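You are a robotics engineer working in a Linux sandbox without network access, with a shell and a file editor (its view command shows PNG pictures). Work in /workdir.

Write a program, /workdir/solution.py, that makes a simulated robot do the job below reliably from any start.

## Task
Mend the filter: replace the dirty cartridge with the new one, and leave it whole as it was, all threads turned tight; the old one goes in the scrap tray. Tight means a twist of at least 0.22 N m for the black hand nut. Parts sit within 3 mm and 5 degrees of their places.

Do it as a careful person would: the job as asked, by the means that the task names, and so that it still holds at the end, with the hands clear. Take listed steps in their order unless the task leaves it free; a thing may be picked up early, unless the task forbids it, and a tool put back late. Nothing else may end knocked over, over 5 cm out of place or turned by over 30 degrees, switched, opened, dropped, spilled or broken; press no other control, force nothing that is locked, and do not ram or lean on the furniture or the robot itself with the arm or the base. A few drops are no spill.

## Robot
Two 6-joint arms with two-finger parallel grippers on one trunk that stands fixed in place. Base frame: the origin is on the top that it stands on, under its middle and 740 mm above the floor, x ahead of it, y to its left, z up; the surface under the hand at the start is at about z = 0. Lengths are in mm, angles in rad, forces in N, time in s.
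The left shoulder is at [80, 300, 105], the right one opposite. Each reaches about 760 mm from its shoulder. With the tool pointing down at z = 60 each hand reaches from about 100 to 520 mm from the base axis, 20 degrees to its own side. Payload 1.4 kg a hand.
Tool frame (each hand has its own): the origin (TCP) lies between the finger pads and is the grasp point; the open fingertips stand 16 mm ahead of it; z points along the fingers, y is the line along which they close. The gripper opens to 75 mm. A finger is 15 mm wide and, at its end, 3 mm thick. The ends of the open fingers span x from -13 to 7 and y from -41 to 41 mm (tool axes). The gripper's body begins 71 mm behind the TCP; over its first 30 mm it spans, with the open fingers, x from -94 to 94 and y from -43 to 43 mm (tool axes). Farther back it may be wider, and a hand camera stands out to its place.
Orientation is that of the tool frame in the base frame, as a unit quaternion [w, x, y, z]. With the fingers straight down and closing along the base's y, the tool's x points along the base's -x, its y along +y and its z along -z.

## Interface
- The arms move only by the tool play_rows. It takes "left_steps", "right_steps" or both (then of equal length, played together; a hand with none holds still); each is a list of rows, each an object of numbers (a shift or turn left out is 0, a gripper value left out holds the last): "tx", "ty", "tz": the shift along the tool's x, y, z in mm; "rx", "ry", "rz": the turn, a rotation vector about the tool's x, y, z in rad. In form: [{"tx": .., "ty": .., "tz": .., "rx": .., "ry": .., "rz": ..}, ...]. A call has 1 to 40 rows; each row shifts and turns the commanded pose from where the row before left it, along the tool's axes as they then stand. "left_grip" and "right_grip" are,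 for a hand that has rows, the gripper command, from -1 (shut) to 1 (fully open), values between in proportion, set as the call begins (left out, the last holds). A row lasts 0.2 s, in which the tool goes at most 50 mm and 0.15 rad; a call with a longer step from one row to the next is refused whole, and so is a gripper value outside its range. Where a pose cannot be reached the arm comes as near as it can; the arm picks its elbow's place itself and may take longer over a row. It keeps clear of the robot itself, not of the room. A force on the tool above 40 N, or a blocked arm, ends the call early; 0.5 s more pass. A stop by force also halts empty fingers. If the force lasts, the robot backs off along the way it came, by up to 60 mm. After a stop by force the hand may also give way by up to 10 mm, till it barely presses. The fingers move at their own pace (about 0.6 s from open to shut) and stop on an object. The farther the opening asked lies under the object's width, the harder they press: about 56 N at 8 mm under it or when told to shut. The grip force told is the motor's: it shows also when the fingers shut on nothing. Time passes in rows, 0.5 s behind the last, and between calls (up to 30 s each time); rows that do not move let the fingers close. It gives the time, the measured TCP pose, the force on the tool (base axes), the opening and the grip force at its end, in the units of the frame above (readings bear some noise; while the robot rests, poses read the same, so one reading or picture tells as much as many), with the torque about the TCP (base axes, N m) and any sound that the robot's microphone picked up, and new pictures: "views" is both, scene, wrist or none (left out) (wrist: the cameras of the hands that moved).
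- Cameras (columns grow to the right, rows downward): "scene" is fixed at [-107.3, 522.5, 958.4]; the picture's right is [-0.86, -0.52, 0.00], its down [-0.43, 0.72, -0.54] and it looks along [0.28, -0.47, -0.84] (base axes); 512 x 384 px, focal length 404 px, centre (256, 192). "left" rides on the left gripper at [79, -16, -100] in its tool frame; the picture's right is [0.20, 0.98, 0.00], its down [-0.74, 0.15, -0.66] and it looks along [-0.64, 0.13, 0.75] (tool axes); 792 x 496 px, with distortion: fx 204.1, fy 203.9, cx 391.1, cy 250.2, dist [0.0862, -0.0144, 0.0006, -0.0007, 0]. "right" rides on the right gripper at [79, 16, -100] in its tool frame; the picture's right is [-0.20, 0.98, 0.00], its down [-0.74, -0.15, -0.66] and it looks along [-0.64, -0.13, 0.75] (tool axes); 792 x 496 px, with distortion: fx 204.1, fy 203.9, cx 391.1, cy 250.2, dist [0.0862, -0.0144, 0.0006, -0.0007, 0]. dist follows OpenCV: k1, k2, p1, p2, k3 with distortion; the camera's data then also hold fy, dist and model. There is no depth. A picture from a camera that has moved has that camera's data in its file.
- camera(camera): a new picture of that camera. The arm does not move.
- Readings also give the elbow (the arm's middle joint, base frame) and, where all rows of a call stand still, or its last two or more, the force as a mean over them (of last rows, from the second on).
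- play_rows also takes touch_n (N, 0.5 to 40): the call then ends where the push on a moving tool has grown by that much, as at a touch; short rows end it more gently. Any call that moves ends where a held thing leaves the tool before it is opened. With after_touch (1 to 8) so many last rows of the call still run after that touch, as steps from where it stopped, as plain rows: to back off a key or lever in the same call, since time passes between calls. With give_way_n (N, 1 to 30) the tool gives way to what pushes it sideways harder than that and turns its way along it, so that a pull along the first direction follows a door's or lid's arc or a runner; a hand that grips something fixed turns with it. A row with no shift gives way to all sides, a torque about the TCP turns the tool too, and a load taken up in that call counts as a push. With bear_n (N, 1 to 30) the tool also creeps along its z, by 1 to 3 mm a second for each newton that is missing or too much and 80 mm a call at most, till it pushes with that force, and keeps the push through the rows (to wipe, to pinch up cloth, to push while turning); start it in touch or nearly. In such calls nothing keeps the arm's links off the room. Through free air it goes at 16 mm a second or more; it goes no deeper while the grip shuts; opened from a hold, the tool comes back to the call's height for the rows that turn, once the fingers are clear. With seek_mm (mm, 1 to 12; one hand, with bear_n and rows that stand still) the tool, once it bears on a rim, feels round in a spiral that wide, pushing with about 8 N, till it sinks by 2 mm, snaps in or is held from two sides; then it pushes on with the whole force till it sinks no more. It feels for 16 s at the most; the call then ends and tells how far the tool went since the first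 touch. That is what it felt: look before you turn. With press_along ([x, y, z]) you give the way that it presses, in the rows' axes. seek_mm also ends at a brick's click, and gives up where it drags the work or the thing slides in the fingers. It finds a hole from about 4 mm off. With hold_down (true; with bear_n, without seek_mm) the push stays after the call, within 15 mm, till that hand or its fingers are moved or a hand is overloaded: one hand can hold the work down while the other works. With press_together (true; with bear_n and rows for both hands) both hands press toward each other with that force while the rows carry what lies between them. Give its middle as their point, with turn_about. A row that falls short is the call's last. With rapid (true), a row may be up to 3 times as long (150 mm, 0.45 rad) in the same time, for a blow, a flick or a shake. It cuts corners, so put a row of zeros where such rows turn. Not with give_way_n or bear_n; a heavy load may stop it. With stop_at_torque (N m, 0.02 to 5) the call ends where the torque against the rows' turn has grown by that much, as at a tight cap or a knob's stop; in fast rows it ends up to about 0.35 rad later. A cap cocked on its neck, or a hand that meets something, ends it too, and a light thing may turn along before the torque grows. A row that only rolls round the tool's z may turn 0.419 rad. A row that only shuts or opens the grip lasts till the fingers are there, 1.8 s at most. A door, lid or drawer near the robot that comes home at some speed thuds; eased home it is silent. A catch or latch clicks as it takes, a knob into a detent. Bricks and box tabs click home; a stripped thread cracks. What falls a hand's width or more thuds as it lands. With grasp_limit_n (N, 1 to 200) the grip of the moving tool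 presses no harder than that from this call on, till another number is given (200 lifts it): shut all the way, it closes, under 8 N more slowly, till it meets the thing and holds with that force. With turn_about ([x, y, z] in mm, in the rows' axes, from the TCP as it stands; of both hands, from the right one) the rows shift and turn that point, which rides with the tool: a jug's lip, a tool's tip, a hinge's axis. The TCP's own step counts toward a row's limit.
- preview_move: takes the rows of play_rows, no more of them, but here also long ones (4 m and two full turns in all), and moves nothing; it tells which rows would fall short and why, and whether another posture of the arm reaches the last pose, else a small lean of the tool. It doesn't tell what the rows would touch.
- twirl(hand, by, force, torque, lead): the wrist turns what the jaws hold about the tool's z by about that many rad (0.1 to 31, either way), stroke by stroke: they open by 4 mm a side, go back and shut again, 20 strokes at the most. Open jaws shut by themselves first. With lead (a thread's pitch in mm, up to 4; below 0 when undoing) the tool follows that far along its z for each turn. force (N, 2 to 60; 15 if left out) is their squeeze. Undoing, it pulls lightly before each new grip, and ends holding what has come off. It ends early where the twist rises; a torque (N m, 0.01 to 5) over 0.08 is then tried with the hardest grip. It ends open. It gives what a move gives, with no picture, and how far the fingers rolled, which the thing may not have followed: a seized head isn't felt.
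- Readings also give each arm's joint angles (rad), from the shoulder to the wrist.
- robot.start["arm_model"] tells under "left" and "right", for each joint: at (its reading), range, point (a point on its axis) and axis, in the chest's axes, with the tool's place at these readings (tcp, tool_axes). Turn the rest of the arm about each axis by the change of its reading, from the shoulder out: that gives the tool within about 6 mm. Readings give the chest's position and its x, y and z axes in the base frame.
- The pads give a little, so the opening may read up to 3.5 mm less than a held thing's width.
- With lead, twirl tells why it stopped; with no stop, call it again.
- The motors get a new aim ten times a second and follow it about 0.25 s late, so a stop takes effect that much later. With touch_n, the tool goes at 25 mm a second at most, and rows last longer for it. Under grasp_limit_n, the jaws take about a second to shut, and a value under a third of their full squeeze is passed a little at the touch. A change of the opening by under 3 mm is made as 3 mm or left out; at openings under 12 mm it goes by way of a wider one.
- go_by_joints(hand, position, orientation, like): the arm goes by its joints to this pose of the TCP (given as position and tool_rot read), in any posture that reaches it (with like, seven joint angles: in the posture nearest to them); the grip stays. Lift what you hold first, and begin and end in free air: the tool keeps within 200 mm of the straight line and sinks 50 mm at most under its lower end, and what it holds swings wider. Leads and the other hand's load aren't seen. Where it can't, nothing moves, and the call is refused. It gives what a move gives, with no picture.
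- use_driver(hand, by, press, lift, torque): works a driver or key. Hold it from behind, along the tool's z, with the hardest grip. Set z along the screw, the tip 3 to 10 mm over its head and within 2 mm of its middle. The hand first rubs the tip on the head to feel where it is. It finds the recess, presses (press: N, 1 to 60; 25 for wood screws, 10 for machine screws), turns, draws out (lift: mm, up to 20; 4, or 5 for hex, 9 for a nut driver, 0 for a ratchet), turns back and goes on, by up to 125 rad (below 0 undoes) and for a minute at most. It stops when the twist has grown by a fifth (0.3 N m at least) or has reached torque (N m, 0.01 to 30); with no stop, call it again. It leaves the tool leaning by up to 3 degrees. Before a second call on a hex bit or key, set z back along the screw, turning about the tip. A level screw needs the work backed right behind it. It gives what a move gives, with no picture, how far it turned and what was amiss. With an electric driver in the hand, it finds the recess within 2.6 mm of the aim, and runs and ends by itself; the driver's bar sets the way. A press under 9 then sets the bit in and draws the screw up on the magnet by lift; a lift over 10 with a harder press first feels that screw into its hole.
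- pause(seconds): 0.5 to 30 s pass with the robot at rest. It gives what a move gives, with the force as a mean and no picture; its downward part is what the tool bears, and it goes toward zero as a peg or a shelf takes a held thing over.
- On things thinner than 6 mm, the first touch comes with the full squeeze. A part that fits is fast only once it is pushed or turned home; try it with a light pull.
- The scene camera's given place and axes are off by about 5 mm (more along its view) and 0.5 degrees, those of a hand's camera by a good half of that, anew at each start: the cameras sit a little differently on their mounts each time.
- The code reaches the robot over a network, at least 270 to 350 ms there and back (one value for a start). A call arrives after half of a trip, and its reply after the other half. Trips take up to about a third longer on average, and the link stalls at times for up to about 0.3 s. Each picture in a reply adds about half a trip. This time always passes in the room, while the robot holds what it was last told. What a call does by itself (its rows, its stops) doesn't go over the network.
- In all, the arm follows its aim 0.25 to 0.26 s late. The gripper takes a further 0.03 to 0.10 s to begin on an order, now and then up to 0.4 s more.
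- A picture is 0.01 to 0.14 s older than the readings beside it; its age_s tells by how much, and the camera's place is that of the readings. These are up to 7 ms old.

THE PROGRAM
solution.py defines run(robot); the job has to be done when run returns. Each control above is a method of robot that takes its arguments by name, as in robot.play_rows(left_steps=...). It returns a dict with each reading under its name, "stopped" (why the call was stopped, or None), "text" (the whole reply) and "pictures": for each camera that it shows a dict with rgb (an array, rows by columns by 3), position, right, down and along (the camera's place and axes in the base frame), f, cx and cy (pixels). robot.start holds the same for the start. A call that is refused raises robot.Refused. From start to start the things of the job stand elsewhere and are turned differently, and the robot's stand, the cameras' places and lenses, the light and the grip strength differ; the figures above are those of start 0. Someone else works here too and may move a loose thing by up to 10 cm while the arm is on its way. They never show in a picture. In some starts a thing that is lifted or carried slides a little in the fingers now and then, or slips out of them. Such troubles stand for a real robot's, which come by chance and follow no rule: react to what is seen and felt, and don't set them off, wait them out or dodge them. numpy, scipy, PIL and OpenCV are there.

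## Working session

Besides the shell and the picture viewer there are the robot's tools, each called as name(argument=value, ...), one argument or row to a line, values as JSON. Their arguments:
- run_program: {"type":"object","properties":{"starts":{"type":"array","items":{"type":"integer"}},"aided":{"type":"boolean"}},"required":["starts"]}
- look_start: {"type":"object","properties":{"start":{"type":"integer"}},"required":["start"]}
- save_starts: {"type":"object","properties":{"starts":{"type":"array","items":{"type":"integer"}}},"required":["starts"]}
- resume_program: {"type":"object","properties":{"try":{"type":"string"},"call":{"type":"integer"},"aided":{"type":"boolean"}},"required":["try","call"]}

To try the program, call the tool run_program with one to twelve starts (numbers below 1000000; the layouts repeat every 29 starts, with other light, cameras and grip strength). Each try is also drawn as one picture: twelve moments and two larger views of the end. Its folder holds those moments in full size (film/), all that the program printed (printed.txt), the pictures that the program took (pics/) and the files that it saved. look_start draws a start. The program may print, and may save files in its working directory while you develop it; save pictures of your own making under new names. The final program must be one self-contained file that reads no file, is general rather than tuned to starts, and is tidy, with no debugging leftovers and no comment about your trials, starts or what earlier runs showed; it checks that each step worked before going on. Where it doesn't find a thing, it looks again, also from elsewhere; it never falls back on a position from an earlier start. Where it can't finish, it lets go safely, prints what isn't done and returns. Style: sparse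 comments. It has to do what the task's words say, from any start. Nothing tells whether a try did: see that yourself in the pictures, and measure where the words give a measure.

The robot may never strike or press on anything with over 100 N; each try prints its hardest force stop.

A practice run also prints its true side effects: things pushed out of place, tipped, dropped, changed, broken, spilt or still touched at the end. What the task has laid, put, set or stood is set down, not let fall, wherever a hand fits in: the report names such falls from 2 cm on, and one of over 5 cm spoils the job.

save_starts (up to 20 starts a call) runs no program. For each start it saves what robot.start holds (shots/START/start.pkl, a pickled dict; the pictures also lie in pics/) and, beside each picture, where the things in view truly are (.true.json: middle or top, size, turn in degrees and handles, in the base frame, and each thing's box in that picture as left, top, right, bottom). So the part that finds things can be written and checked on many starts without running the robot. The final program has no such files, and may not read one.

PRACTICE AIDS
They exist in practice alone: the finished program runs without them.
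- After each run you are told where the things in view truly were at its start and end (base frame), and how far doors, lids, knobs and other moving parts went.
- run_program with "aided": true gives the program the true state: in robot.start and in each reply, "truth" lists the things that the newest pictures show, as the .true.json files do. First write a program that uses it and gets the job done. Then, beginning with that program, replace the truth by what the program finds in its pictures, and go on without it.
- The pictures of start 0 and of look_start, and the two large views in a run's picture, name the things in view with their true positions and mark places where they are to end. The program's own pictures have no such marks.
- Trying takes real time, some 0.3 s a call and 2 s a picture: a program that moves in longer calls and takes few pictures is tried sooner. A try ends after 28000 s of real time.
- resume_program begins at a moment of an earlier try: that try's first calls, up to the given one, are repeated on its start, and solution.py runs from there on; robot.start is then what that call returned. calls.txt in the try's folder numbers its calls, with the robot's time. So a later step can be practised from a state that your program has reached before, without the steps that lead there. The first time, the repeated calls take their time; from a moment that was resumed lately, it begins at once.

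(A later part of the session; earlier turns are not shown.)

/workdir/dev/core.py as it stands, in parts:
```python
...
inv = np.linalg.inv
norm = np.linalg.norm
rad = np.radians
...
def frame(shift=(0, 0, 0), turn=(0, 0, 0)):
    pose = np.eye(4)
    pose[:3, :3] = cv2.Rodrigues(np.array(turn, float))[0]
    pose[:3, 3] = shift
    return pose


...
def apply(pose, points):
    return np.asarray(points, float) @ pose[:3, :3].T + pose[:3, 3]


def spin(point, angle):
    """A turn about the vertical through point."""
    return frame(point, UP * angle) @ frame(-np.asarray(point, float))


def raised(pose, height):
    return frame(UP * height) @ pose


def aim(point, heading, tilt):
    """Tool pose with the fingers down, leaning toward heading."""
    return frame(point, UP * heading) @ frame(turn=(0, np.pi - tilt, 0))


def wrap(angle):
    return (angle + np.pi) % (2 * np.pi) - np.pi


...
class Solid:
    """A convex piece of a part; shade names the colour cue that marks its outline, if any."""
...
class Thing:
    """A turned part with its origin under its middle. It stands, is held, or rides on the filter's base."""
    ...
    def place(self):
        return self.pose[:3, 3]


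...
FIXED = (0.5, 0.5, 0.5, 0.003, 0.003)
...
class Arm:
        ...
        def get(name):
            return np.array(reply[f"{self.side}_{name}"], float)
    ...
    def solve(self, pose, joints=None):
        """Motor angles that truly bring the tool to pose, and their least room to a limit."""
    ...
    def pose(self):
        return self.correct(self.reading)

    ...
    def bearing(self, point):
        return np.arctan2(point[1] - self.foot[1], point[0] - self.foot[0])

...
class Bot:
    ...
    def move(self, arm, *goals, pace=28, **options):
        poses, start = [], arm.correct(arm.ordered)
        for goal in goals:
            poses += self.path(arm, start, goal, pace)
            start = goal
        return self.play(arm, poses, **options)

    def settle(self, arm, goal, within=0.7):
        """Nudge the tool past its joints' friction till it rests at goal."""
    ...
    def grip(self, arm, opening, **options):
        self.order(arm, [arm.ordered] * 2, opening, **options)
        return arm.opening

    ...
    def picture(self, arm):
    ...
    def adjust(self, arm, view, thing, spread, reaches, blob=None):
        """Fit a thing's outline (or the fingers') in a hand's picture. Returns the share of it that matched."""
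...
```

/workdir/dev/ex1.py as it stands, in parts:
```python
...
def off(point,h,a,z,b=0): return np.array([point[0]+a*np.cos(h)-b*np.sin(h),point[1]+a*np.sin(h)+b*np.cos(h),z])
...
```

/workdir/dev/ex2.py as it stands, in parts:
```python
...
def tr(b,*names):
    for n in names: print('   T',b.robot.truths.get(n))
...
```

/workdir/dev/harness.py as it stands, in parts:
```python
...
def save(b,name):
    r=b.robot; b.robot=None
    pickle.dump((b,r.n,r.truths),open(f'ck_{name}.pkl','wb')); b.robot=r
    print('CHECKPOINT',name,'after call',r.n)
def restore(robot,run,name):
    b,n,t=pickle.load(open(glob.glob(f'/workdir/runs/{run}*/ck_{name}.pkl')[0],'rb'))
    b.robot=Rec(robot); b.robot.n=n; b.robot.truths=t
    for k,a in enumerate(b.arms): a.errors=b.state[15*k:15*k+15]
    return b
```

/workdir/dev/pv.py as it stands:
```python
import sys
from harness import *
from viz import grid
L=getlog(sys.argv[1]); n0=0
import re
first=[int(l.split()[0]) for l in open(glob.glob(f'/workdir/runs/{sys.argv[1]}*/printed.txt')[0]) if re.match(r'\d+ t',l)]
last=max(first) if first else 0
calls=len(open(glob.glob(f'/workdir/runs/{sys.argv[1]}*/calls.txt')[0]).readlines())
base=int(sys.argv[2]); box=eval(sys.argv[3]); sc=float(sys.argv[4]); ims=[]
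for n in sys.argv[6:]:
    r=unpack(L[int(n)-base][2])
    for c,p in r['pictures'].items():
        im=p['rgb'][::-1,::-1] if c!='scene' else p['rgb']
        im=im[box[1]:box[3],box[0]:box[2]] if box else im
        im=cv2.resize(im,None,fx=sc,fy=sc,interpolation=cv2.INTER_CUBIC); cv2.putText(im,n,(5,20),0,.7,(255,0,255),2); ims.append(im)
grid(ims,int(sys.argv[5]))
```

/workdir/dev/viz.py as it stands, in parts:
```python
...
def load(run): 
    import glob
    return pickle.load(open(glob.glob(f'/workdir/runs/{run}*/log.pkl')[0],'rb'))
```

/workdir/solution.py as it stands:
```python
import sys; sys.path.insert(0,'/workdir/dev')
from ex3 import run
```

View /tmp/z.png

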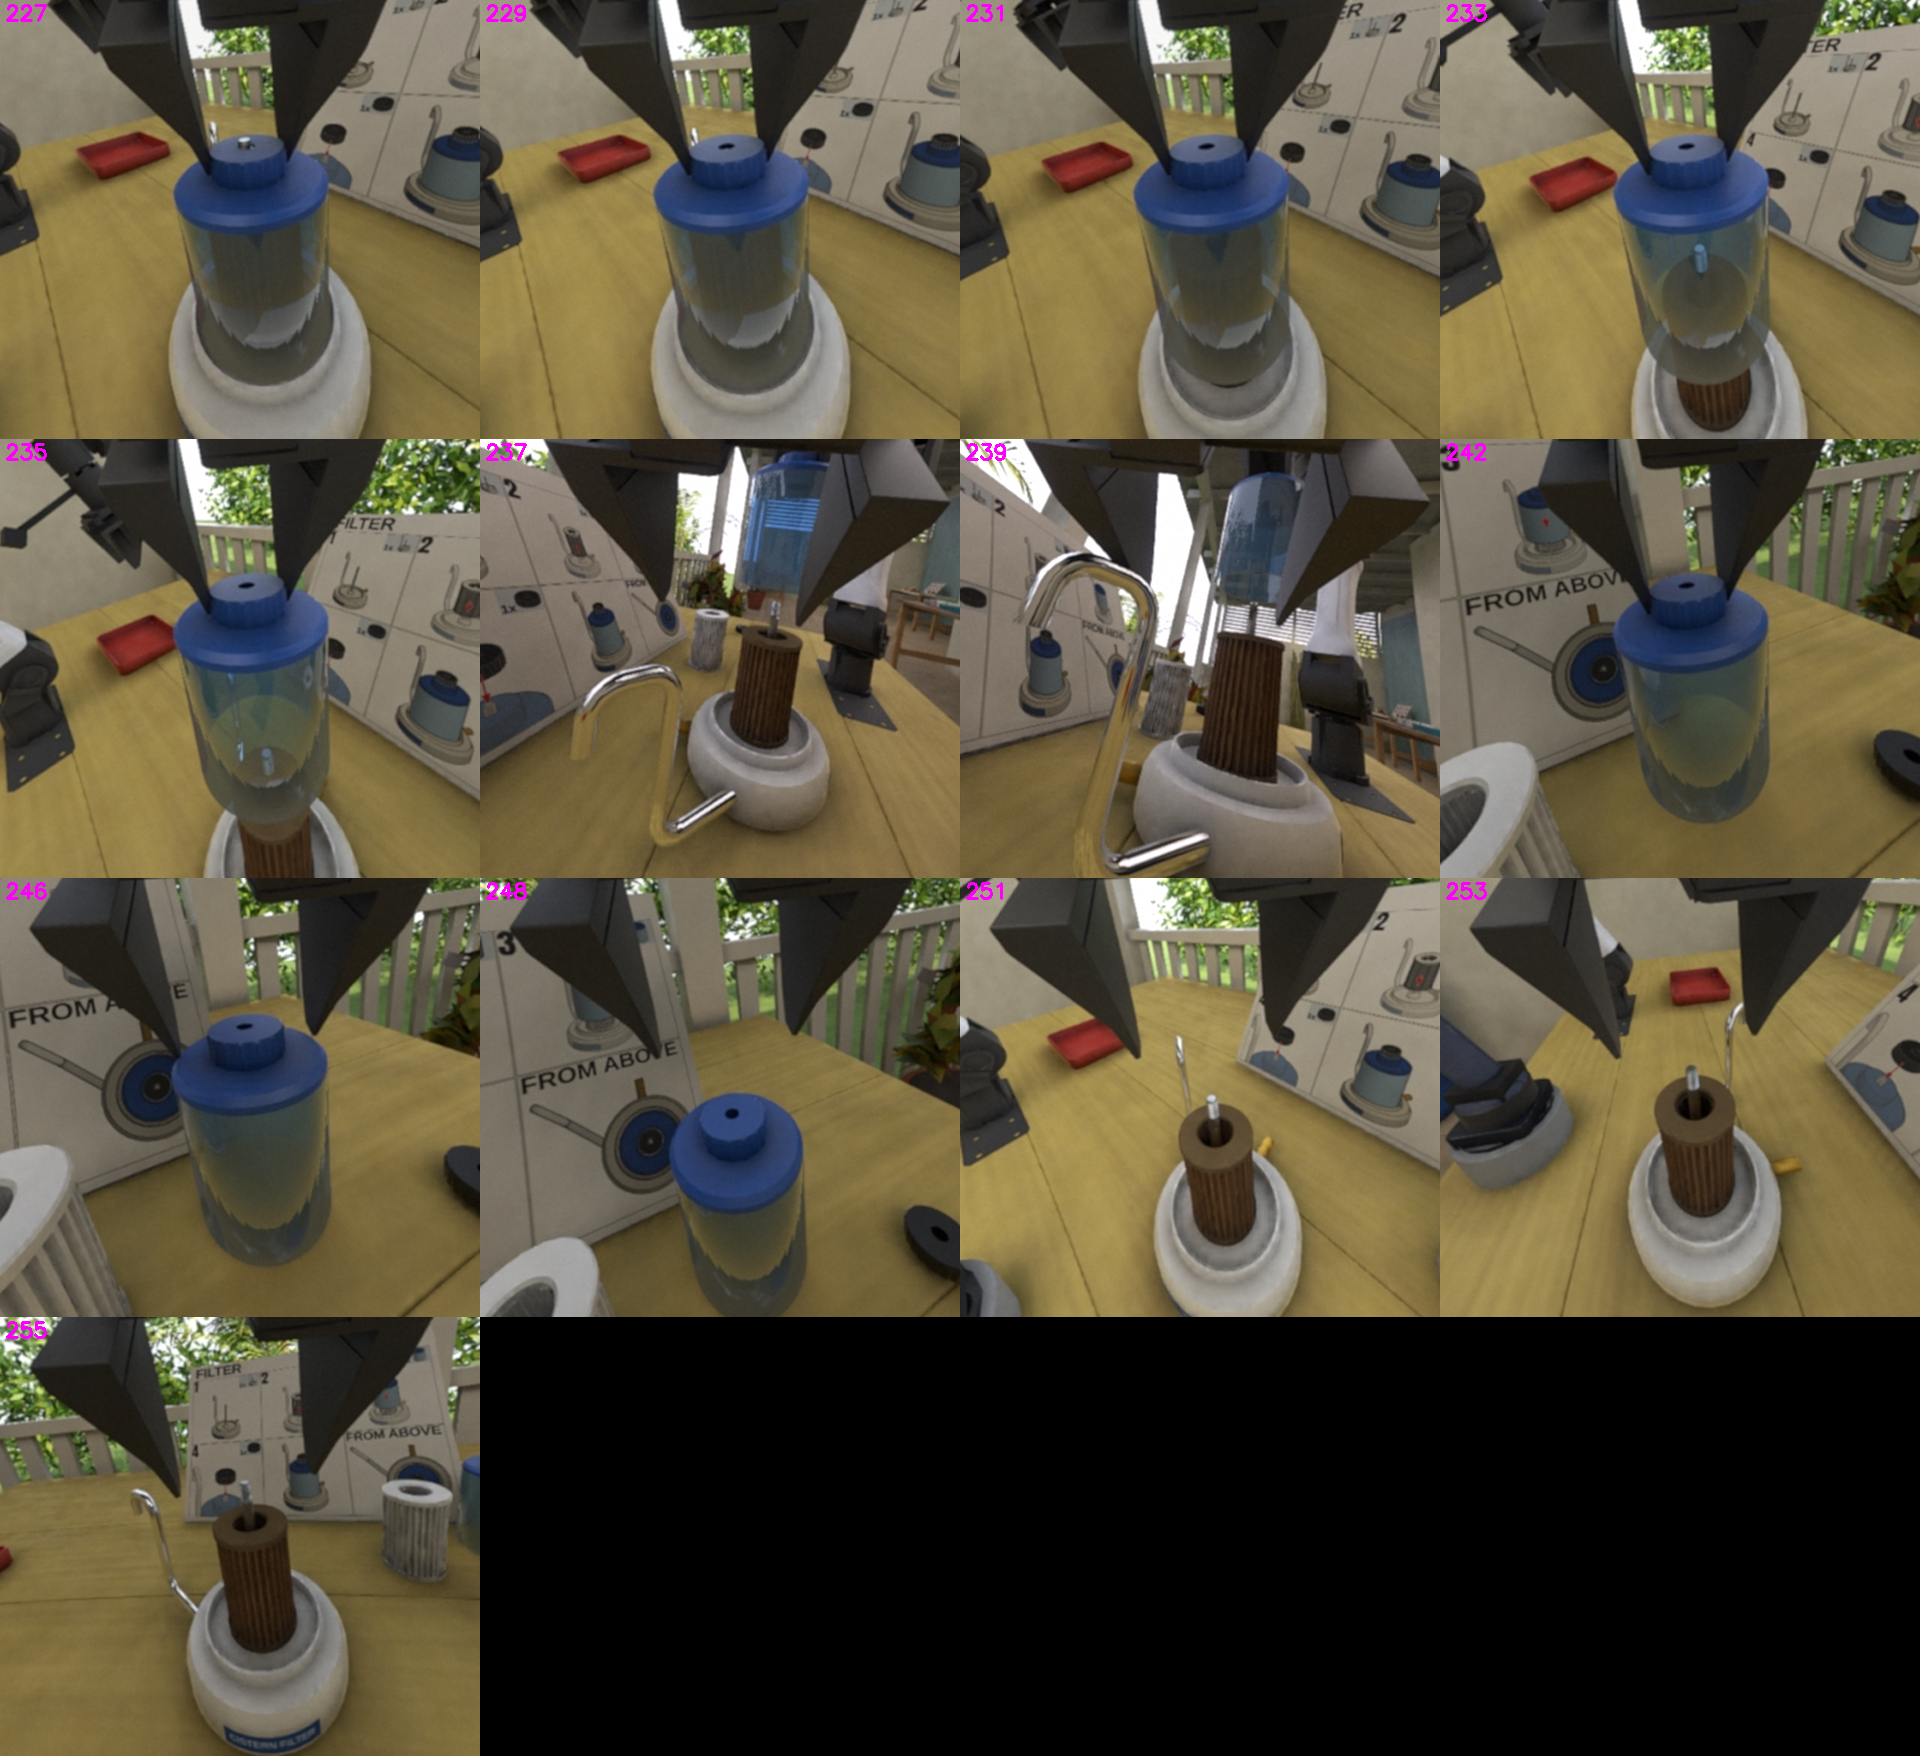

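```bash
cd /workdir/dev; cat > ex4.py <<'E'
from harness import *
from dbg import *
from ex1 import off,B
from ex2 import tr
def hold(b,arm,thing):
    hand=arm.pose
    ih=inv(hand)@thing.pose
    thing.pivot=np.array([0,0,min(hand[2,3]-8-thing.pose[2,3],thing.height-5)])
    ih[1,3]-=apply(ih,thing.pivot)[1]
    thing.in_hand=ih; thing.arm=arm; thing.pose=hand@ih
HELD=(3,3,3,.06,.06); LOOSE=(15,15,1.5,.004,.004)
def run(robot):
    b=restore(robot,'008','bare'); L,R=b.left,b.right
    b.old=Thing("dirty cartridge",30,Solid([(28.5,0),(28.5,5)],'dark'),Solid([(27.6,5),(27.6,85)],'dark'),Solid([(28.5,85),(28.5,90)],'dark'))
    b.things[-1]=b.old; b.base.riders=[b.old]
    b.housing.pose=frame((325,-356,0)); b.nut.pose=frame((264,-467,0))
    T=rad(20); D='dirty cartridge'
    h=L.bearing(b.base.place)
    def at(z): return aim(off(b.base.place,h,0,z),h,T)
    b.move(L,at(200)); b.adjust(L,b.picture(L),b.base,FIXED,(8,4,2.5))
    b.move(L,at(145)); b.adjust(L,b.picture(L),b.base,FIXED,(4,2.5))
    b.move(L,at(100),pace=8); b.settle(L,at(100));  b.adjust(L,b.picture(L),b.base,FIXED,(4,2.5))
    b.grip(L,0,grasp_limit_n=20)
    b.base.riders=[]; b.old.pose=raised(b.base.pose,30); hold(b,L,b.old)
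    for z in (104,112,135,235):
        b.move(L,at(z),pace=8); b.adjust(L,b.picture(L),b.old,HELD,(6,4,2.5)); tr(b,D,'water filter base')
    spot=np.array([255,380,0]); hs=L.bearing(spot)
    def sp(z): return aim(off(spot,hs,0,z),hs,T)
    b.move(L,sp(235),sp(110)); b.adjust(L,b.picture(L),b.old,HELD,(6,4,2.5))
    b.move(L,sp(65),pace=4,touch_n=5); b.grip(L,75); b.old.arm=None
    b.move(L,raised(L.pose,70),pace=12); b.picture(L); tr(b,D)
    b.move(L,aim((250,300,230),0,rad(25)))
    save(b,'olddone')
    h=R.bearing(b.base.place)
    for dh,a,z,t in ((0,-20,220,25),(.5,-10,160,20)):
        b.move(R,aim(off(b.base.place,h+dh,a,z),h+dh,rad(t))); b.adjust(R,b.picture(R),b.base,FIXED,(6,4,2.5))
    b.move(R,aim(off(b.base.place,h,-20,220),h,rad(25)))
    spot=np.array([297,-250,0]); hs=R.bearing(spot); b.new.pose=frame(spot); C='cartridge'
    def sp(z): return aim(off(b.new.place,hs,0,z),hs,T)
    b.move(R,sp(200)); b.adjust(R,b.picture(R),b.new,LOOSE,(12,8,4,2.5))
    b.move(R,sp(120)); b.adjust(R,b.picture(R),b.new,LOOSE,(6,4,2.5))
    b.move(R,sp(68),pace=8); b.settle(R,sp(68)); b.adjust(R,b.picture(R),b.new,LOOSE,(4,2.5))
    b.grip(R,0,grasp_limit_n=20); hold(b,R,b.new)
    b.move(R,sp(100),pace=8); b.adjust(R,b.picture(R),b.new,HELD,(6,4,2.5))
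    up=sp(235)
    b.move(R,up)
    def over(z):
        p=frame((*b.base.place[:2],z))@inv(b.new.in_hand)
        return spin(b.base.place,wrap(h-np.arctan2(-p[1,0],-p[0,0])))@p
    b.move(R,over(167)); b.adjust(R,b.picture(R),b.new,HELD,(6,4,2.5)); b.adjust(R,b.picture(R),b.base,FIXED,(6,4,2.5))
    b.settle(R,over(167))
    b.move(R,over(60),pace=5,touch_n=6);  b.adjust(R,b.picture(R),b.new,HELD,(6,4,2.5)); b.settle(R,over(60))
    b.move(R,over(24),pace=3,touch_n=8); b.picture(R); tr(b,C)
    b.grip(R,75); b.new.arm=None; b.new.pose=None; b.base.riders=[b.new]
    b.move(R,raised(R.pose,90),pace=10); b.adjust(R,b.picture(R),b.base,FIXED,(6,4,2.5)); tr(b,C,'water filter base')
    save(b,'newdone')
E
sed -i 's/ex3/ex4/' ../solution.py
```

```text
(no output)
```

resume_program(
  try="008_start0",
  call=256,
  aided=true,
)

```text
start 0: the program crashed; ended at 584 s after 17 calls; force stops 0; side effects: wf old is still touched; picture: runs/009_start0/film.png
truly, at the start (base frame, mm): water filter base middle [210.0, -47.0, 76.0], turned -84.0 degrees; cartridge middle [295.0, -248.0, 45.0], turned -16.0 degrees; clear filter housing middle [197.0, -86.0, 87.0], turned -84.0 degrees; black hand nut middle [197.0, -86.0, 153.0], turned -84.0 degrees; dirty cartridge middle [197.0, -86.0, 75.0], turned -84.0 degrees; scrap top [255.0, 380.0, 4.0], turned -90.0 degrees; scrap tray middle [255.0, 380.0, 15.0], turned -90.0 degrees; leaflet middle [479.0, -152.0, 133.0], turned -94.0 degrees
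truly, at the end (base frame, mm): water filter base middle [210.0, -48.0, 76.0], turned -84.0 degrees; cartridge middle [295.0, -248.0, 45.0], turned -16.0 degrees; clear filter housing middle [325.0, -356.0, 57.0], turned -154.0 degrees; black hand nut middle [264.0, -467.0, 9.0], turned -117.0 degrees; dirty cartridge middle [196.0, -86.0, 108.0], turned -84.0 degrees; scrap top [255.0, 380.0, 4.0], turned -90.0 degrees; leaflet middle [479.0, -152.0, 133.0], turned -94.0 degrees
t_grip': -1.0} p [198.1 -87.7 100.2] lag [ 0.2 -0.9  0.1] -0.2 F [ 1.1 -1.6  4.2] M [0.07 0.02 0.  ] w 55.0 16.7 
268 t578 l 1  p [197.9 -87.6 102.5] lag [-0.1 -1.  -1.5] -0.3 F [-1.   3.3 -3. ] M [-0.02 -0.02 -0.01] w 55.0 17.1 
269   see dirty cartridge n 57 match 0.90 med 0.10 surprise 0 at [198.1 -86.7  32.1] tilt [-0.  -0.1] truth [196.0, -86.0, 77.0] 0
   T {'name': 'dirty cartridge', 'centre': [196.0, -86.0, 77.0], 'size': [57.0, 57.0, 90.0], 'yaw': -84.0, 'tilt': 0, 'foot_top_z': [32.0, 122.0]}
   T {'name': 'water filter base', 'centre': [210.0, -48.0, 76.0], 'size': [202.0, 163.0, 152.0], 'yaw': -84.0, 'tilt': 0, 'foot_top_z': [0.0, 152.0]}
270 t580 l 1  p [197.6 -87.2 109.3] lag [-0.4 -0.6 -2.7] -0.2 F [ 0.2  2.7 -4. ] M [-0.07 -0.01 -0.01] w 55.0 16.6 
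271   see dirty cartridge n 105 match 0.95 med 0.11 surprise 0 at [197.5 -85.7  39.2] tilt [ 0.4 -0.6] truth [196.0, -86.0, 84.0] 0
   T {'name': 'dirty cartridge', 'centre': [196.0, -86.0, 84.0], 'size': [57.0, 57.0, 90.0], 'yaw': -84.0, 'tilt': 0, 'foot_top_z': [39.0, 129.0]}
   T {'name': 'water filter base', 'centre': [210.0, -48.0, 76.0], 'size': [202.0, 163.0, 152.0], 'yaw': -84.0, 'tilt': 0, 'foot_top_z': [0.0, 152.0]}
272 t583 l 3  p [198.8 -87.2 133.3] lag [ 0.8 -0.5 -1.7] -0.1 F [-1.1  4.3 -3.1] M [-0.1  -0.04  0.02] w 55.0 17.2 
273   see dirty cartridge n 113 match 0.99 med 0.10 surprise 0 at [198.5 -86.   63.2] tilt [ 0.4 -0.5] truth [196.0, -86.0, 108.0] 0
   T {'name': 'dirty cartridge', 'centre': [196.0, -86.0, 108.0], 'size': [57.0, 57.0, 90.0], 'yaw': -84.0, 'tilt': 0, 'foot_top_z': [63.0, 153.0]}
   T {'name': 'water filter base', 'centre': [210.0, -48.0, 76.0], 'size': [202.0, 163.0, 152.0], 'yaw': -84.0, 'tilt': 0, 'foot_top_z': [0.0, 152.0]}
Traceback (most recent call last):
  File "/workdir/dev/ex4.py", line 26, in run
    b.move(L,at(z),pace=8); b.adjust(L,b.picture(L),b.old,HELD,(6,4,2.5)); tr(b,D,'water filter base')
    ~~~~~~^^^^^^^^^^^^^^^^
  File "/workdir/dev/core.py", line 365, in move
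    return self.play(arm, poses, **options)
           ~~~~~~~~~^^^^^^^^^^^^^^^^^^^^^^^
  File "/workdir/dev/core.py", line 330, in play
    raise Trouble(f"the {arm.side} arm cannot reach {pose[:3, 3].round()}")
core.Trouble: the left arm cannot reach [198. -87. 235.]
```

```bash
cd /workdir/dev; cat > t2.py <<'E'
from harness import *
from core import *
import pickle,json
st=pickle.load(open('/workdir/shots/0/start.pkl','rb'))
A=Arm(st,'left'); print(A.limits, A.points, A.foot)
for dh in (0,.6,1.0):
  print('dh',dh)
  for t in (0,10,15,20,25,30,35,40,45):
    row=[]
    for r in (120,160,200,250,300,350,400,450,500):
        ok=[z for z in range(10,400,10) if A.solve(aim((60+r,300,z),dh,rad(t)))[1]>0.03]
        row.append('%3d-%3d'%(min(ok),max(ok)) if ok else '   -   ')
    print('%2d'%t,*row)
for s in range(29):
    T={t['name']:t for t in json.load(open(glob.glob(f'/workdir/shots/{s}/pics/*scene*.true.json')[0]))['things']}
    f=np.array(T['black hand nut']['centre'][:2]); c=np.array(T['cartridge']['centre'][:2]) if 'cartridge' in T else np.zeros(2)
    l=T.get('leaflet',{})
    print(s,f,'dL %.0f dR %.0f'%(norm(f-(60,300)),norm(f-(60,-300))),'spout %.0f'%(T['water filter base']['yaw']+144),'cart',c,'r %.0f'%norm(c-(60,-300)),'d %.0f'%norm(c-f),'tray',T['scrap tray']['centre'][:2],'leaf',l.get('centre'),l.get('yaw'))
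E
python t2.py
```

```text
[[-2.58  3.02]
 [-1.54  2.06]
 [ 0.03  3.05]
 [-1.54  1.54]
 [ 0.03  3.11]
 [-2.06  2.06]] [[ 60.  300.   64.1]
 [ 80.  299.9 105. ]
 [189.9 299.4 345.1]
 [441.5 298.2 363.1]
 [481.4 298.  289.3]
 [442.1 298.1 253.8]] [ 60. 300.   0.]
dh 0
 0  10-150  10-160  10-170  10-170  10-160  10-140  10-100  10- 40    -   
10  10-170  10-190  10-200  10-210  10-200  10-190  10-160  10-120  10- 40
15  10-180  10-200  10-220  10-230  10-230  10-210  10-190  10-150  10- 90
20  10-200  10-220  10-240  10-250  10-250  10-240  10-220  10-190  10-130
25  10-210  10-240  10-260  10-270  10-270  10-270  10-250  10-220  10-170
30  10-230  10-260  10-280  10-290  10-300  10-290  10-270  10-250  10-200
35  10-250  10-280  10-300  10-320  10-320  10-320  10-300  10-270  10-230
40  10-270  10-300  10-320  10-340  10-340  10-340  10-330  10-300  10-260
45  40-300  10-330  10-350  10-360  10-370  10-370  10-350  10-330  10-290
dh 0.6
 0  10-140  10-160  10-170  10-170  10-160  10-140  10-110  10- 50    -   
10  10-160  10-180  10-190  10-200  10-200  10-180  10-160  10-120  10- 40
15  10-170  10-190  10-210  10-220  10-210  10-200  10-180  10-140  10- 80
20  10-180  10-200  10-220  10-230  10-230  10-220  10-210  10-170  10-120
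25  10-180  10-210  10-230  10-250  10-250  10-250  10-230  10-200  10-150
30  10-190  10-220  10-250  10-270  10-270  10-270  10-250  10-220  10-180
35  10-180  10-230  10-260  10-280  10-290  10-290  10-270  10-250  10-200
40  10-170  10-240  10-270  10-300  10-310  10-310  10-300  10-270  10-230
45  10-140  10-240  10-290  10-320  10-330  10-330  10-320  10-300  10-260
dh 1.0
 0  10-140  10-150  10-160  10-170  10-160  10-140  10-120  10- 70    -   
10  10-150  10-170  10-180  10-190  10-180  10-170  10-150  10-110  10- 40
15  10-150  10-170  10-190  10-200  10-200  10-190  10-160  10-130  10- 60
20  10-150  10-180  10-190  10-210  10-210  10-200  10-180  10-150  10- 90
25  10-150  10-180  10-200  10-210  10-220  10-210  10-190  10-160  10-110
30  10-140  10-180  10-200  10-220  10-230  10-220  10-210  10-180  10-130
35  10-120  10-170  10-200  10-230  10-240  10-240  10-220  10-200  10-150
40  10-100  10-160  10-200  10-230  10-250  10-250  10-240  10-210  10-170
45  10- 90  10-150  10-200  10-240  10-250  10-260  10-250  10-230  10-190
0 [197. -86.] dL 410 dR 254 spout 60 cart [ 295. -248.] r 241 d 189 tray [255.0, 380.0] leaf [479.0, -152.0, 133.0] -94.0
1 [ 208. -105.] dL 431 dR 245 spout 21 cart [ 189. -374.] r 149 d 270 tray [255.0, 230.0] leaf [542.0, -201.0, 133.0] -80.0
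2 [152.  -1.] dL 315 dR 313 spout 47 cart [ 193. -189.] r 173 d 192 tray [255.0, 430.0] leaf [561.0, 61.0, 133.0] -103.0
3 [ 214. -105.] dL 433 dR 248 spout 51 cart [ 294. -233.] r 243 d 151 tray [255.0, 230.0] leaf [540.0, -188.0, 133.0] -80.0
4 [202.   8.] dL 325 dR 339 spout 97 cart [ 150. -221.] r 120 d 235 tray [205.0, 380.0] leaf [489.0, 56.0, 133.0] -107.0
5 [173. -10.] dL 330 dR 311 spout 71 cart [ 244. -187.] r 216 d 191 tray [255.0, 430.0] leaf [492.0, -24.0, 133.0] -91.0
6 [190. -63.] dL 386 dR 270 spout 84 cart [ 180. -222.] r 143 d 159 tray [205.0, 380.0] leaf [513.0, 40.0, 133.0] -75.0
7 [255. -67.] dL 416 dR 304 spout 52 cart [ 254. -387.] r 213 d 320 tray [255.0, 230.0] leaf [528.0, -179.0, 133.0] -84.0
8 [239.   6.] dL 344 dR 355 spout 126 cart [ 277. -336.] r 220 d 344 tray [255.0, 380.0] leaf [497.0, 22.0, 133.0] -76.0
9 [249.   8.] dL 348 dR 361 spout 136 cart [ 172. -141.] r 194 d 168 tray [255.0, 430.0] leaf [538.0, 49.0, 133.0] -86.0
10 [218. -29.] dL 365 dR 314 spout 70 cart [ 193. -159.] r 194 d 132 tray [255.0, 330.0] leaf [469.0, -30.0, 133.0] -86.0
11 [215. -19.] dL 355 dR 321 spout 40 cart [ 213. -174.] r 198 d 155 tray [255.0, 330.0] leaf [518.0, -155.0, 133.0] -98.0
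12 [210. -61.] dL 391 dR 282 spout 49 cart [ 302. -243.] r 249 d 204 tray [255.0, 230.0] leaf [510.0, -111.0, 133.0] -80.0
13 [150.  46.] dL 269 dR 358 spout 62 cart [ 220. -186.] r 196 d 242 tray [205.0, 380.0] leaf [446.0, -38.0, 133.0] -84.0
14 [253. -95.] dL 440 dR 282 spout 99 cart [ 323. -245.] r 269 d 166 tray [255.0, 430.0] leaf [502.0, -51.0, 133.0] -89.0
15 [129.  54.] dL 255 dR 361 spout 48 cart [ 188. -136.] r 208 d 199 tray [255.0, 430.0] leaf [516.0, -27.0, 133.0] -101.0
16 [255.  49.] dL 318 dR 400 spout 48 cart [ 277. -355.] r 224 d 405 tray [255.0, 330.0] leaf [535.0, -155.0, 133.0] -96.0
17 [198.  -7.] dL 337 dR 324 spout 77 cart [ 158. -189.] r 148 d 186 tray [255.0, 430.0] leaf [471.0, 74.0, 133.0] -86.0
18 [204.   7.] dL 326 dR 339 spout 99 cart [ 277. -203.] r 238 d 222 tray [255.0, 430.0] leaf [465.0, -88.0, 133.0] -98.0
19 [183.  49.] dL 280 dR 370 spout 44 cart [ 206. -434.] r 198 d 484 tray [255.0, 330.0] leaf [488.0, -24.0, 133.0] -73.0
20 [149.  81.] dL 236 dR 391 spout 58 cart [ 260. -244.] r 208 d 343 tray [205.0, 380.0] leaf [394.0, 33.0, 133.0] -93.0
21 [170.  32.] dL 290 dR 350 spout 14 cart [ 138. -184.] r 140 d 218 tray [255.0, 330.0] leaf [526.0, -91.0, 133.0] -74.0
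22 [157.  67.] dL 252 dR 380 spout 53 cart [ 151. -158.] r 169 d 225 tray [255.0, 430.0] leaf [575.0, 97.0, 133.0] -101.0
23 [206. -49.] dL 378 dR 290 spout 94 cart [ 232. -329.] r 174 d 281 tray [205.0, 230.0] leaf [445.0, -108.0, 133.0] -87.0
24 [152. -32.] dL 345 dR 283 spout 1 cart [ 293. -228.] r 244 d 241 tray [255.0, 330.0] leaf [503.0, -38.0, 133.0] -82.0
25 [180.  72.] dL 258 dR 391 spout 71 cart [ 231. -141.] r 233 d 219 tray [205.0, 380.0] leaf [455.0, -44.0, 133.0] -103.0
26 [179.  -8.] dL 330 dR 315 spout 60 cart [ 238. -153.] r 231 d 157 tray [255.0, 430.0] leaf [512.0, 75.0, 133.0] -71.0
27 [198.  44.] dL 291 dR 371 spout 17 cart [ 292. -128.] r 289 d 196 tray [255.0, 430.0] leaf [552.0, 25.0, 133.0] -75.0
28 [221. -17.] dL 356 dR 326 spout 14 cart [ 239. -187.] r 212 d 171 tray [255.0, 380.0] leaf [540.0, 1.0, 133.0] -78.0
```

```bash
cd /workdir/dev; sed -i 's/T=rad(20); D=/T=rad(30); D=/' ex4.py
```

```text
(no output)
```

resume_program(
  try="008_start0",
  call=256,
  aided=true,
)

```text
start 0: the program ran to its end; ended at 670 s after 60 calls; force stops 0; side effects: none; picture: runs/010_start0/film.png
truly, at the start (base frame, mm): water filter base middle [210.0, -47.0, 76.0], turned -84.0 degrees; cartridge middle [295.0, -248.0, 45.0], turned -16.0 degrees; clear filter housing middle [197.0, -86.0, 87.0], turned -84.0 degrees; black hand nut middle [197.0, -86.0, 153.0], turned -84.0 degrees; dirty cartridge middle [197.0, -86.0, 75.0], turned -84.0 degrees; scrap top [255.0, 380.0, 4.0], turned -90.0 degrees; scrap tray middle [255.0, 380.0, 15.0], turned -90.0 degrees; leaflet middle [479.0, -152.0, 133.0], turned -94.0 degrees
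truly, at the end (base frame, mm): water filter base middle [210.0, -48.0, 76.0], turned -84.0 degrees; cartridge middle [197.0, -86.0, 75.0], turned 29.0 degrees; black hand nut middle [264.0, -467.0, 9.0], turned -117.0 degrees; dirty cartridge middle [252.0, 372.0, 49.0], turned 9.0 degrees; scrap top [255.0, 380.0, 4.0], turned -90.0 degrees; scrap tray middle [255.0, 380.0, 15.0], turned -90.0 degrees; leaflet middle [479.0, -152.0, 133.0], turned -94.0 degrees
w 55.4 16.0 
302   see new cartridge n 160 match 0.94 med 0.21 surprise 0 at [200.3 -89.5 168.6] tilt [0.9 0.1] truth [198.0, -89.0, 213.0] 1
303   see filter base n 64 match 0.98 med 0.07 surprise 3 at [199.  -87.1  -0.7] tilt [-0.  0.] truth [325.0, -356.0, 57.0] 0
304 t646 r 2  p [201.6 -86.6 238.3] lag [ 3.9 -2.6  2.8] 0.0 F [1.1 0.7 0. ] M [-0.01  0.01  0.01] w 55.4 16.5 
305 t648 r 2  p [199.9 -85.4 236.6] lag [ 1.3 -0.6  1.1] 0.0 F [2.1 1.  2.4] M [-0.02  0.06  0.04] w 55.4 15.8 
306 t654 r 22 {'touch_n': 6} p [200.1 -85.6 127.6] lag [-0.1 -0.  -2. ] -0.6 F [-0.4  2.1  0. ] M [-0.02  0.03 -0.04] w 55.4 15.8 
307   see new cartridge n 92 match 0.89 med 0.21 surprise 0 at [197.7 -88.3  58.2] tilt [1. 0.] truth [197.0, -87.0, 102.0] 1
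308 t656 r 2  p [200.4 -85.7 127.6] lag [-0.1 -0.4 -3.3] -0.6 F [-1.2  0.4 -2.6] M [-0.01  0.   -0.05] w 55.4 16.1 
309 t657 r 2  p [201.3 -84.1 130.4] lag [ 1.   1.  -0.3] -0.5 F [-0.8 -0.7 -2.9] M [ 0.   -0.03 -0.01] w 55.4 16.0 
310 t659 r 2  p [201.4 -84.6 130. ] lag [1.8 1.6 1.3] -0.6 F [-0.6  1.4  0.6] M [ 0.05 -0.01 -0.04] w 55.4 16.1 
311 t660 r 2  p [200.2 -85.1 129.9] lag [0.5 0.8 0.9] -0.4 F [1.  2.7 0.6] M [ 0.   -0.01  0.  ] w 55.4 16.7 
312 t663 r 13 {'touch_n': 8} p [199.4 -83.9 101.1] lag [-1.1  1.1  7.7] -0.2 F [-0.8 -2.3 -0.1] M [-0.04 -0.02 -0.01] w 55.4 16.8 stopped in row 12 (right hand): the force on the tool changed by as much as was asked; the commanded pose now lies on the row's line, as far along as the tool got stopped in row 12 (right hand): the force on the tool changed by as much as was asked; the commanded pose now lies on the row's line, as far along as the tool got
   T {'name': 'cartridge', 'centre': [197.0, -86.0, 75.0], 'size': [57.0, 57.0, 90.0], 'yaw': 30.0, 'tilt': 1, 'foot_top_z': [30.0, 121.0]}
314 t666 r 2 {'right_grip': 1.0} p [199.3 -83.5 100.7] lag [-1.1  1.7 -0.5] -0.0 F [-0.4 -1.5 -1.7] M [-0.01 -0.03  0.02] w 74.9 0.0 
315 t668 r 9  p [200.1 -82.1 190.7] lag [ 0.9  1.4 -0.1] -0.1 F [ 0.  -1.8 -2.9] M [0.01 0.   0.01] w 74.9 0.2 
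316   see filter base n 135 match 0.96 med 0.26 surprise 3 at [198.3 -86.5  -0.3] tilt [ 0.2 -0.1] truth [325.0, -356.0, 57.0] 0
   T {'name': 'cartridge', 'centre': [197.0, -86.0, 75.0], 'size': [57.0, 57.0, 90.0], 'yaw': 29.0, 'tilt': 0, 'foot_top_z': [30.0, 120.0]}
   T {'name': 'water filter base', 'centre': [210.0, -48.0, 76.0], 'size': [202.0, 163.0, 152.0], 'yaw': -84.0, 'tilt': 0, 'foot_top_z': [0.0, 152.0]}
CHECKPOINT newdone after call 316
```

```bash
cd /workdir; grep -v "   T " runs/010_start0/printed.txt | cut -c1-170 | head -62; cd dev; python pv.py 010 256 "(196,130,596,496)" 1.2 4 258 266 275 277 281 284 286 289 291 300 302 316
```

```text
257 t562 l 20  p [197.7 -85.2 200.3] lag [-1.4  1.3  0.2] -0.1 F [-1.4  4.2 -2.9] M [ 0.01  0.   -0.02] w 74.9 0.0 
258   see filter base n 135 match 0.96 med 0.16 surprise 4 at [198.9 -87.2  -0.8] tilt [ 0. -0.] truth [325.0, -356.0, 57.0] 0
259 t564 l 2  p [197.3 -85.6 144.8] lag [-1.7  1.6 -0.2] -0.1 F [ 1.3 -4.4  1.4] M [ 0.06  0.03 -0.03] w 74.9 0.1 
260   see filter base n 195 match 0.94 med 0.14 surprise 2 at [198.3 -87.2  -0. ] tilt [ 0. -0.] truth [325.0, -356.0, 57.0] 0
261 t568 l 6  p [196.7 -86.5 101.7] lag [-1.7  0.6  1.7] -0.2 F [-0.4 -0.3  1. ] M [0.04 0.04 0.02] w 74.9 0.0 
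262 t569 l 2  p [197.6 -86.4 100.8] lag [-1.8  1.3  1.9] -0.1 F [-0.9  0.8  1.3] M [ 0.02  0.01 -0.02] w 74.9 0.1 
263 t570 l 2  p [198.  -86.9  99.2] lag [-0.8  0.8 -0.3] -0.0 F [-0.1  1.1  0.7] M [ 0.01  0.04 -0.01] w 74.9 0.0 
264 t571 l 2  p [198.1 -87.5  99.2] lag [-0.4 -0.2 -1.4] -0.0 F [-1.8  1.5  0.3] M [0.03 0.01 0.  ] w 74.9 0.0 
265 t573 l 2  p [198.2 -88.   99.8] lag [-0.2 -1.1 -0.7] -0.0 F [-1.1  1.9 -1.7] M [-0.01  0.01  0.04] w 74.9 0.1 
266   see filter base n 245 match 0.89 med 0.20 surprise 2 at [198.4 -86.7   0.2] tilt [0. 0.] truth [325.0, -356.0, 57.0] 0
267 t577 l 2 {'grasp_limit_n': 20, 'left_grip': -1.0} p [198.8 -88.2 100. ] lag [ 0.2 -0.9  0.1] 0.1 F [-0.3  0.9  0. ] M [-0.03  0.01  0.02] w 55.0 16.6 
268 t578 l 1  p [199.3 -87.8 101.8] lag [ 0.9 -1.2 -2.1] 0.1 F [ 0.9 -1.2 -1.7] M [-0.04  0.    0.05] w 55.0 16.6 
269   see dirty cartridge n 64 match 0.94 med 0.14 surprise 0 at [199.6 -86.7  32.4] tilt [-0.4  0.4] truth [196.0, -86.0, 76.0] 0
270 t580 l 1  p [199.5 -87.8 108.2] lag [ 1.1 -1.2 -3.8] 0.1 F [-0.7 -0.8 -4.3] M [-0.08  0.03  0.03] w 55.0 16.0 
271   see dirty cartridge n 107 match 0.91 med 0.10 surprise 0 at [199.2 -85.6  39. ] tilt [ 0.3 -0.5] truth [197.0, -86.0, 83.0] 0
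272 t583 l 3  p [199.6 -86.1 130.6] lag [ 1.2  0.5 -4.5] 0.1 F [-0.3  0.2 -3.6] M [-0.06 -0.01  0.03] w 55.0 16.8 
273   see dirty cartridge n 119 match 0.96 med 0.12 surprise 0 at [198.9 -83.5  61.2] tilt [ 0.5 -1.1] truth [196.0, -84.0, 105.0] 1
274 t588 l 13  p [198.5 -87.1 234.6] lag [ 0.1 -0.5 -0.4] -0.2 F [-1.4  4.4 -5.3] M [-0.05 -0.03 -0.04] w 55.0 16.2 
275   see dirty cartridge n 119 match 0.90 med 0.11 surprise 0 at [198.1 -85.1 165.5] tilt [ 0.3 -0.1] truth [195.0, -83.0, 210.0] 0
276 t596 l 30  p [255.  377.7 109.6] lag [ 0.1 -2.4 -0.5] -0.4 F [1.7 1.6 1. ] M [-0.02  0.04 -0.04] w 55.0 16.1 
277   see dirty cartridge n 117 match 0.86 med 0.13 surprise 0 at [251.3 376.5  39.9] tilt [0.5 0.5] truth [249.0, 372.0, 86.0] 1
278 t600 l 12 {'touch_n': 5} p [256.4 378.   72.4] lag [ 1.4 -2.2  7.4] -0.3 F [-1.6 -0.8 -2.9] M [ 0.05 -0.04  0.02] w 55.0 16.7 stopped in row 11 (left hand): the force
279 t602 l 2 {'left_grip': 1.0} p [256.5 378.1  72.5] lag [ 1.6 -2.1  0.2] -0.3 F [-1.4 -0.9 -1.4] M [ 0.05 -0.01  0.01] w 74.9 0.0 
280 t604 l 6  p [258.2 376.3 142.7] lag [ 1.8 -1.8  0.1] -0.4 F [-1.9  1.  -2.1] M [-0.02 -0.03 -0.05] w 74.9 0.0 
282 t607 l 6  p [250.6 298.6 229.7] lag [ 0.6 -1.5 -0.3] -0.0 F [-1.   1.  -3.2] M [ 0.02 -0.04  0.01] w 74.9 0.1 
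CHECKPOINT olddone after call 282
283 t611 r 15  p [ 188.2 -101.1  223.8] lag [0.8 2.2 3.7] -0.3 F [2.3 1.1 1.9] M [-0.01 -0.03  0.09] w 74.9 0.1 
284   see filter base n 95 match 0.94 med 0.09 surprise 4 at [198.7 -86.8  -0.9] tilt [0. 0.] truth [325.0, -356.0, 57.0] 0
285 t614 r 7  p [196.3 -97.5 164.4] lag [-1.7 -0.7  4.3] -0.7 F [-0.7  0.   0.6] M [-0.04  0.    0.  ] w 74.9 0.1 
286   see filter base n 147 match 0.99 med 0.11 surprise 3 at [198.4 -87.   -0.7] tilt [ 0. -0.] truth [325.0, -356.0, 57.0] 0
287 t618 r 7  p [ 186.7 -102.5  222.8] lag [-0.7  1.2  2.7] 0.2 F [ 1.3 -0.3 -0.3] M [0.   0.01 0.07] w 74.9 0.1 
288 t621 r 10  p [ 294.4 -250.5  202.6] lag [-2.5 -0.6  2.2] -0.3 F [1.2 1.2 2.6] M [-0.01  0.03 -0.05] w 74.9 0.1 
289   see new cartridge n 110 match 0.96 med 0.16 surprise 3 at [ 295.8 -250.9   -1.9] tilt [0.  0.2] truth [295.0, -248.0, 45.0] 0
290 t624 r 3  p [ 293.8 -250.6  121.5] lag [-2.   0.3  1.3] -0.3 F [0.8 0.9 2. ] M [-0.01  0.03  0.01] w 74.9 0.1 
291   see new cartridge n 168 match 0.95 med 0.16 surprise 3 at [ 295.7 -250.1   -2. ] tilt [-0.   0.2] truth [295.0, -248.0, 45.0] 0
292 t627 r 7  p [ 292.8 -248.9   69.3] lag [-2.9  1.4  1. ] -0.0 F [-1.2 -0.8  0.2] M [-0.01  0.05  0.  ] w 74.9 0.0 
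293 t629 r 2  p [ 294.  -250.1   68.4] lag [-3.7  0.9  1. ] -0.2 F [-1.3  1.  -0.6] M [ 0.01  0.03 -0.01] w 74.9 0.1 
294 t630 r 2  p [ 294.6 -249.8   67.7] lag [-2.3  0.4 -0.3] -0.2 F [-1.4  0.   0.6] M [-0.02  0.05  0.  ] w 74.9 0.1 
295 t631 r 2  p [ 295.7 -250.4   67.7] lag [-0.8 -0.1 -0.8] -0.4 F [-2.   0.3 -1.6] M [-0.04  0.02 -0.03] w 74.9 0.0 
296   see new cartridge n 201 match 0.81 med 0.27 surprise 3 at [ 295.7 -249.5   -1.7] tilt [0.2 0.2] truth [295.0, -248.0, 45.0] 0
297 t635 r 2 {'grasp_limit_n': 20, 'right_grip': -1.0} p [ 297.6 -250.4   68.7] lag [ 1.9 -0.3  0.4] -0.4 F [-0.6  0.2  0.2] M [ 0.01 -0.07  0.02] w 55.4 16.5 
298 t637 r 4  p [ 297.5 -252.   100.2] lag [ 1.7 -1.3 -0.1] -0.6 F [ 0.1  0.7 -1.6] M [ 0.02 -0.04 -0.04] w 55.4 16.5 
299   see new cartridge n 156 match 0.93 med 0.22 surprise 0 at [ 294.9 -253.    30.3] tilt [0.6 0.6] truth [295.0, -251.0, 77.0] 0
300 t640 r 5  p [ 298.7 -255.   235.3] lag [ 4.  -2.3  0.1] -0.7 F [-1.8  0.9 -4.1] M [ 0.02 -0.08 -0.05] w 55.4 15.7 
301 t642 r 9  p [202.8 -87.5 238.3] lag [ 3.5 -2.2  1.6] -0.3 F [0.9 0.5 2.2] M [-0.02  0.04  0.06] w 55.4 16.0 
302   see new cartridge n 160 match 0.94 med 0.21 surprise 0 at [200.3 -89.5 168.6] tilt [0.9 0.1] truth [198.0, -89.0, 213.0] 1
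303   see filter base n 64 match 0.98 med 0.07 surprise 3 at [199.  -87.1  -0.7] tilt [-0.  0.] truth [325.0, -356.0, 57.0] 0
304 t646 r 2  p [201.6 -86.6 238.3] lag [ 3.9 -2.6  2.8] 0.0 F [1.1 0.7 0. ] M [-0.01  0.01  0.01] w 55.4 16.5 
305 t648 r 2  p [199.9 -85.4 236.6] lag [ 1.3 -0.6  1.1] 0.0 F [2.1 1.  2.4] M [-0.02  0.06  0.04] w 55.4 15.8 
306 t654 r 22 {'touch_n': 6} p [200.1 -85.6 127.6] lag [-0.1 -0.  -2. ] -0.6 F [-0.4  2.1  0. ] M [-0.02  0.03 -0.04] w 55.4 15.8 
307   see new cartridge n 92 match 0.89 med 0.21 surprise 0 at [197.7 -88.3  58.2] tilt [1. 0.] truth [197.0, -87.0, 102.0] 1
308 t656 r 2  p [200.4 -85.7 127.6] lag [-0.1 -0.4 -3.3] -0.6 F [-1.2  0.4 -2.6] M [-0.01  0.   -0.05] w 55.4 16.1 
309 t657 r 2  p [201.3 -84.1 130.4] lag [ 1.   1.  -0.3] -0.5 F [-0.8 -0.7 -2.9] M [ 0.   -0.03 -0.01] w 55.4 16.0 
310 t659 r 2  p [201.4 -84.6 130. ] lag [1.8 1.6 1.3] -0.6 F [-0.6  1.4  0.6] M [ 0.05 -0.01 -0.04] w 55.4 16.1 
311 t660 r 2  p [200.2 -85.1 129.9] lag [0.5 0.8 0.9] -0.4 F [1.  2.7 0.6] M [ 0.   -0.01  0.  ] w 55.4 16.7 
312 t663 r 13 {'touch_n': 8} p [199.4 -83.9 101.1] lag [-1.1  1.1  7.7] -0.2 F [-0.8 -2.3 -0.1] M [-0.04 -0.02 -0.01] w 55.4 16.8 stopped in row 12 (right hand): the forc
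314 t666 r 2 {'right_grip': 1.0} p [199.3 -83.5 100.7] lag [-1.1  1.7 -0.5] -0.0 F [-0.4 -1.5 -1.7] M [-0.01 -0.03  0.02] w 74.9 0.0 
315 t668 r 9  p [200.1 -82.1 190.7] lag [ 0.9  1.4 -0.1] -0.1 F [ 0.  -1.8 -2.9] M [0.01 0.   0.01] w 74.9 0.2 
316   see filter base n 135 match 0.96 med 0.26 surprise 3 at [198.3 -86.5  -0.3] tilt [ 0.2 -0.1] truth [325.0, -356.0, 57.0] 0
CHECKPOINT newdone after call 316
```

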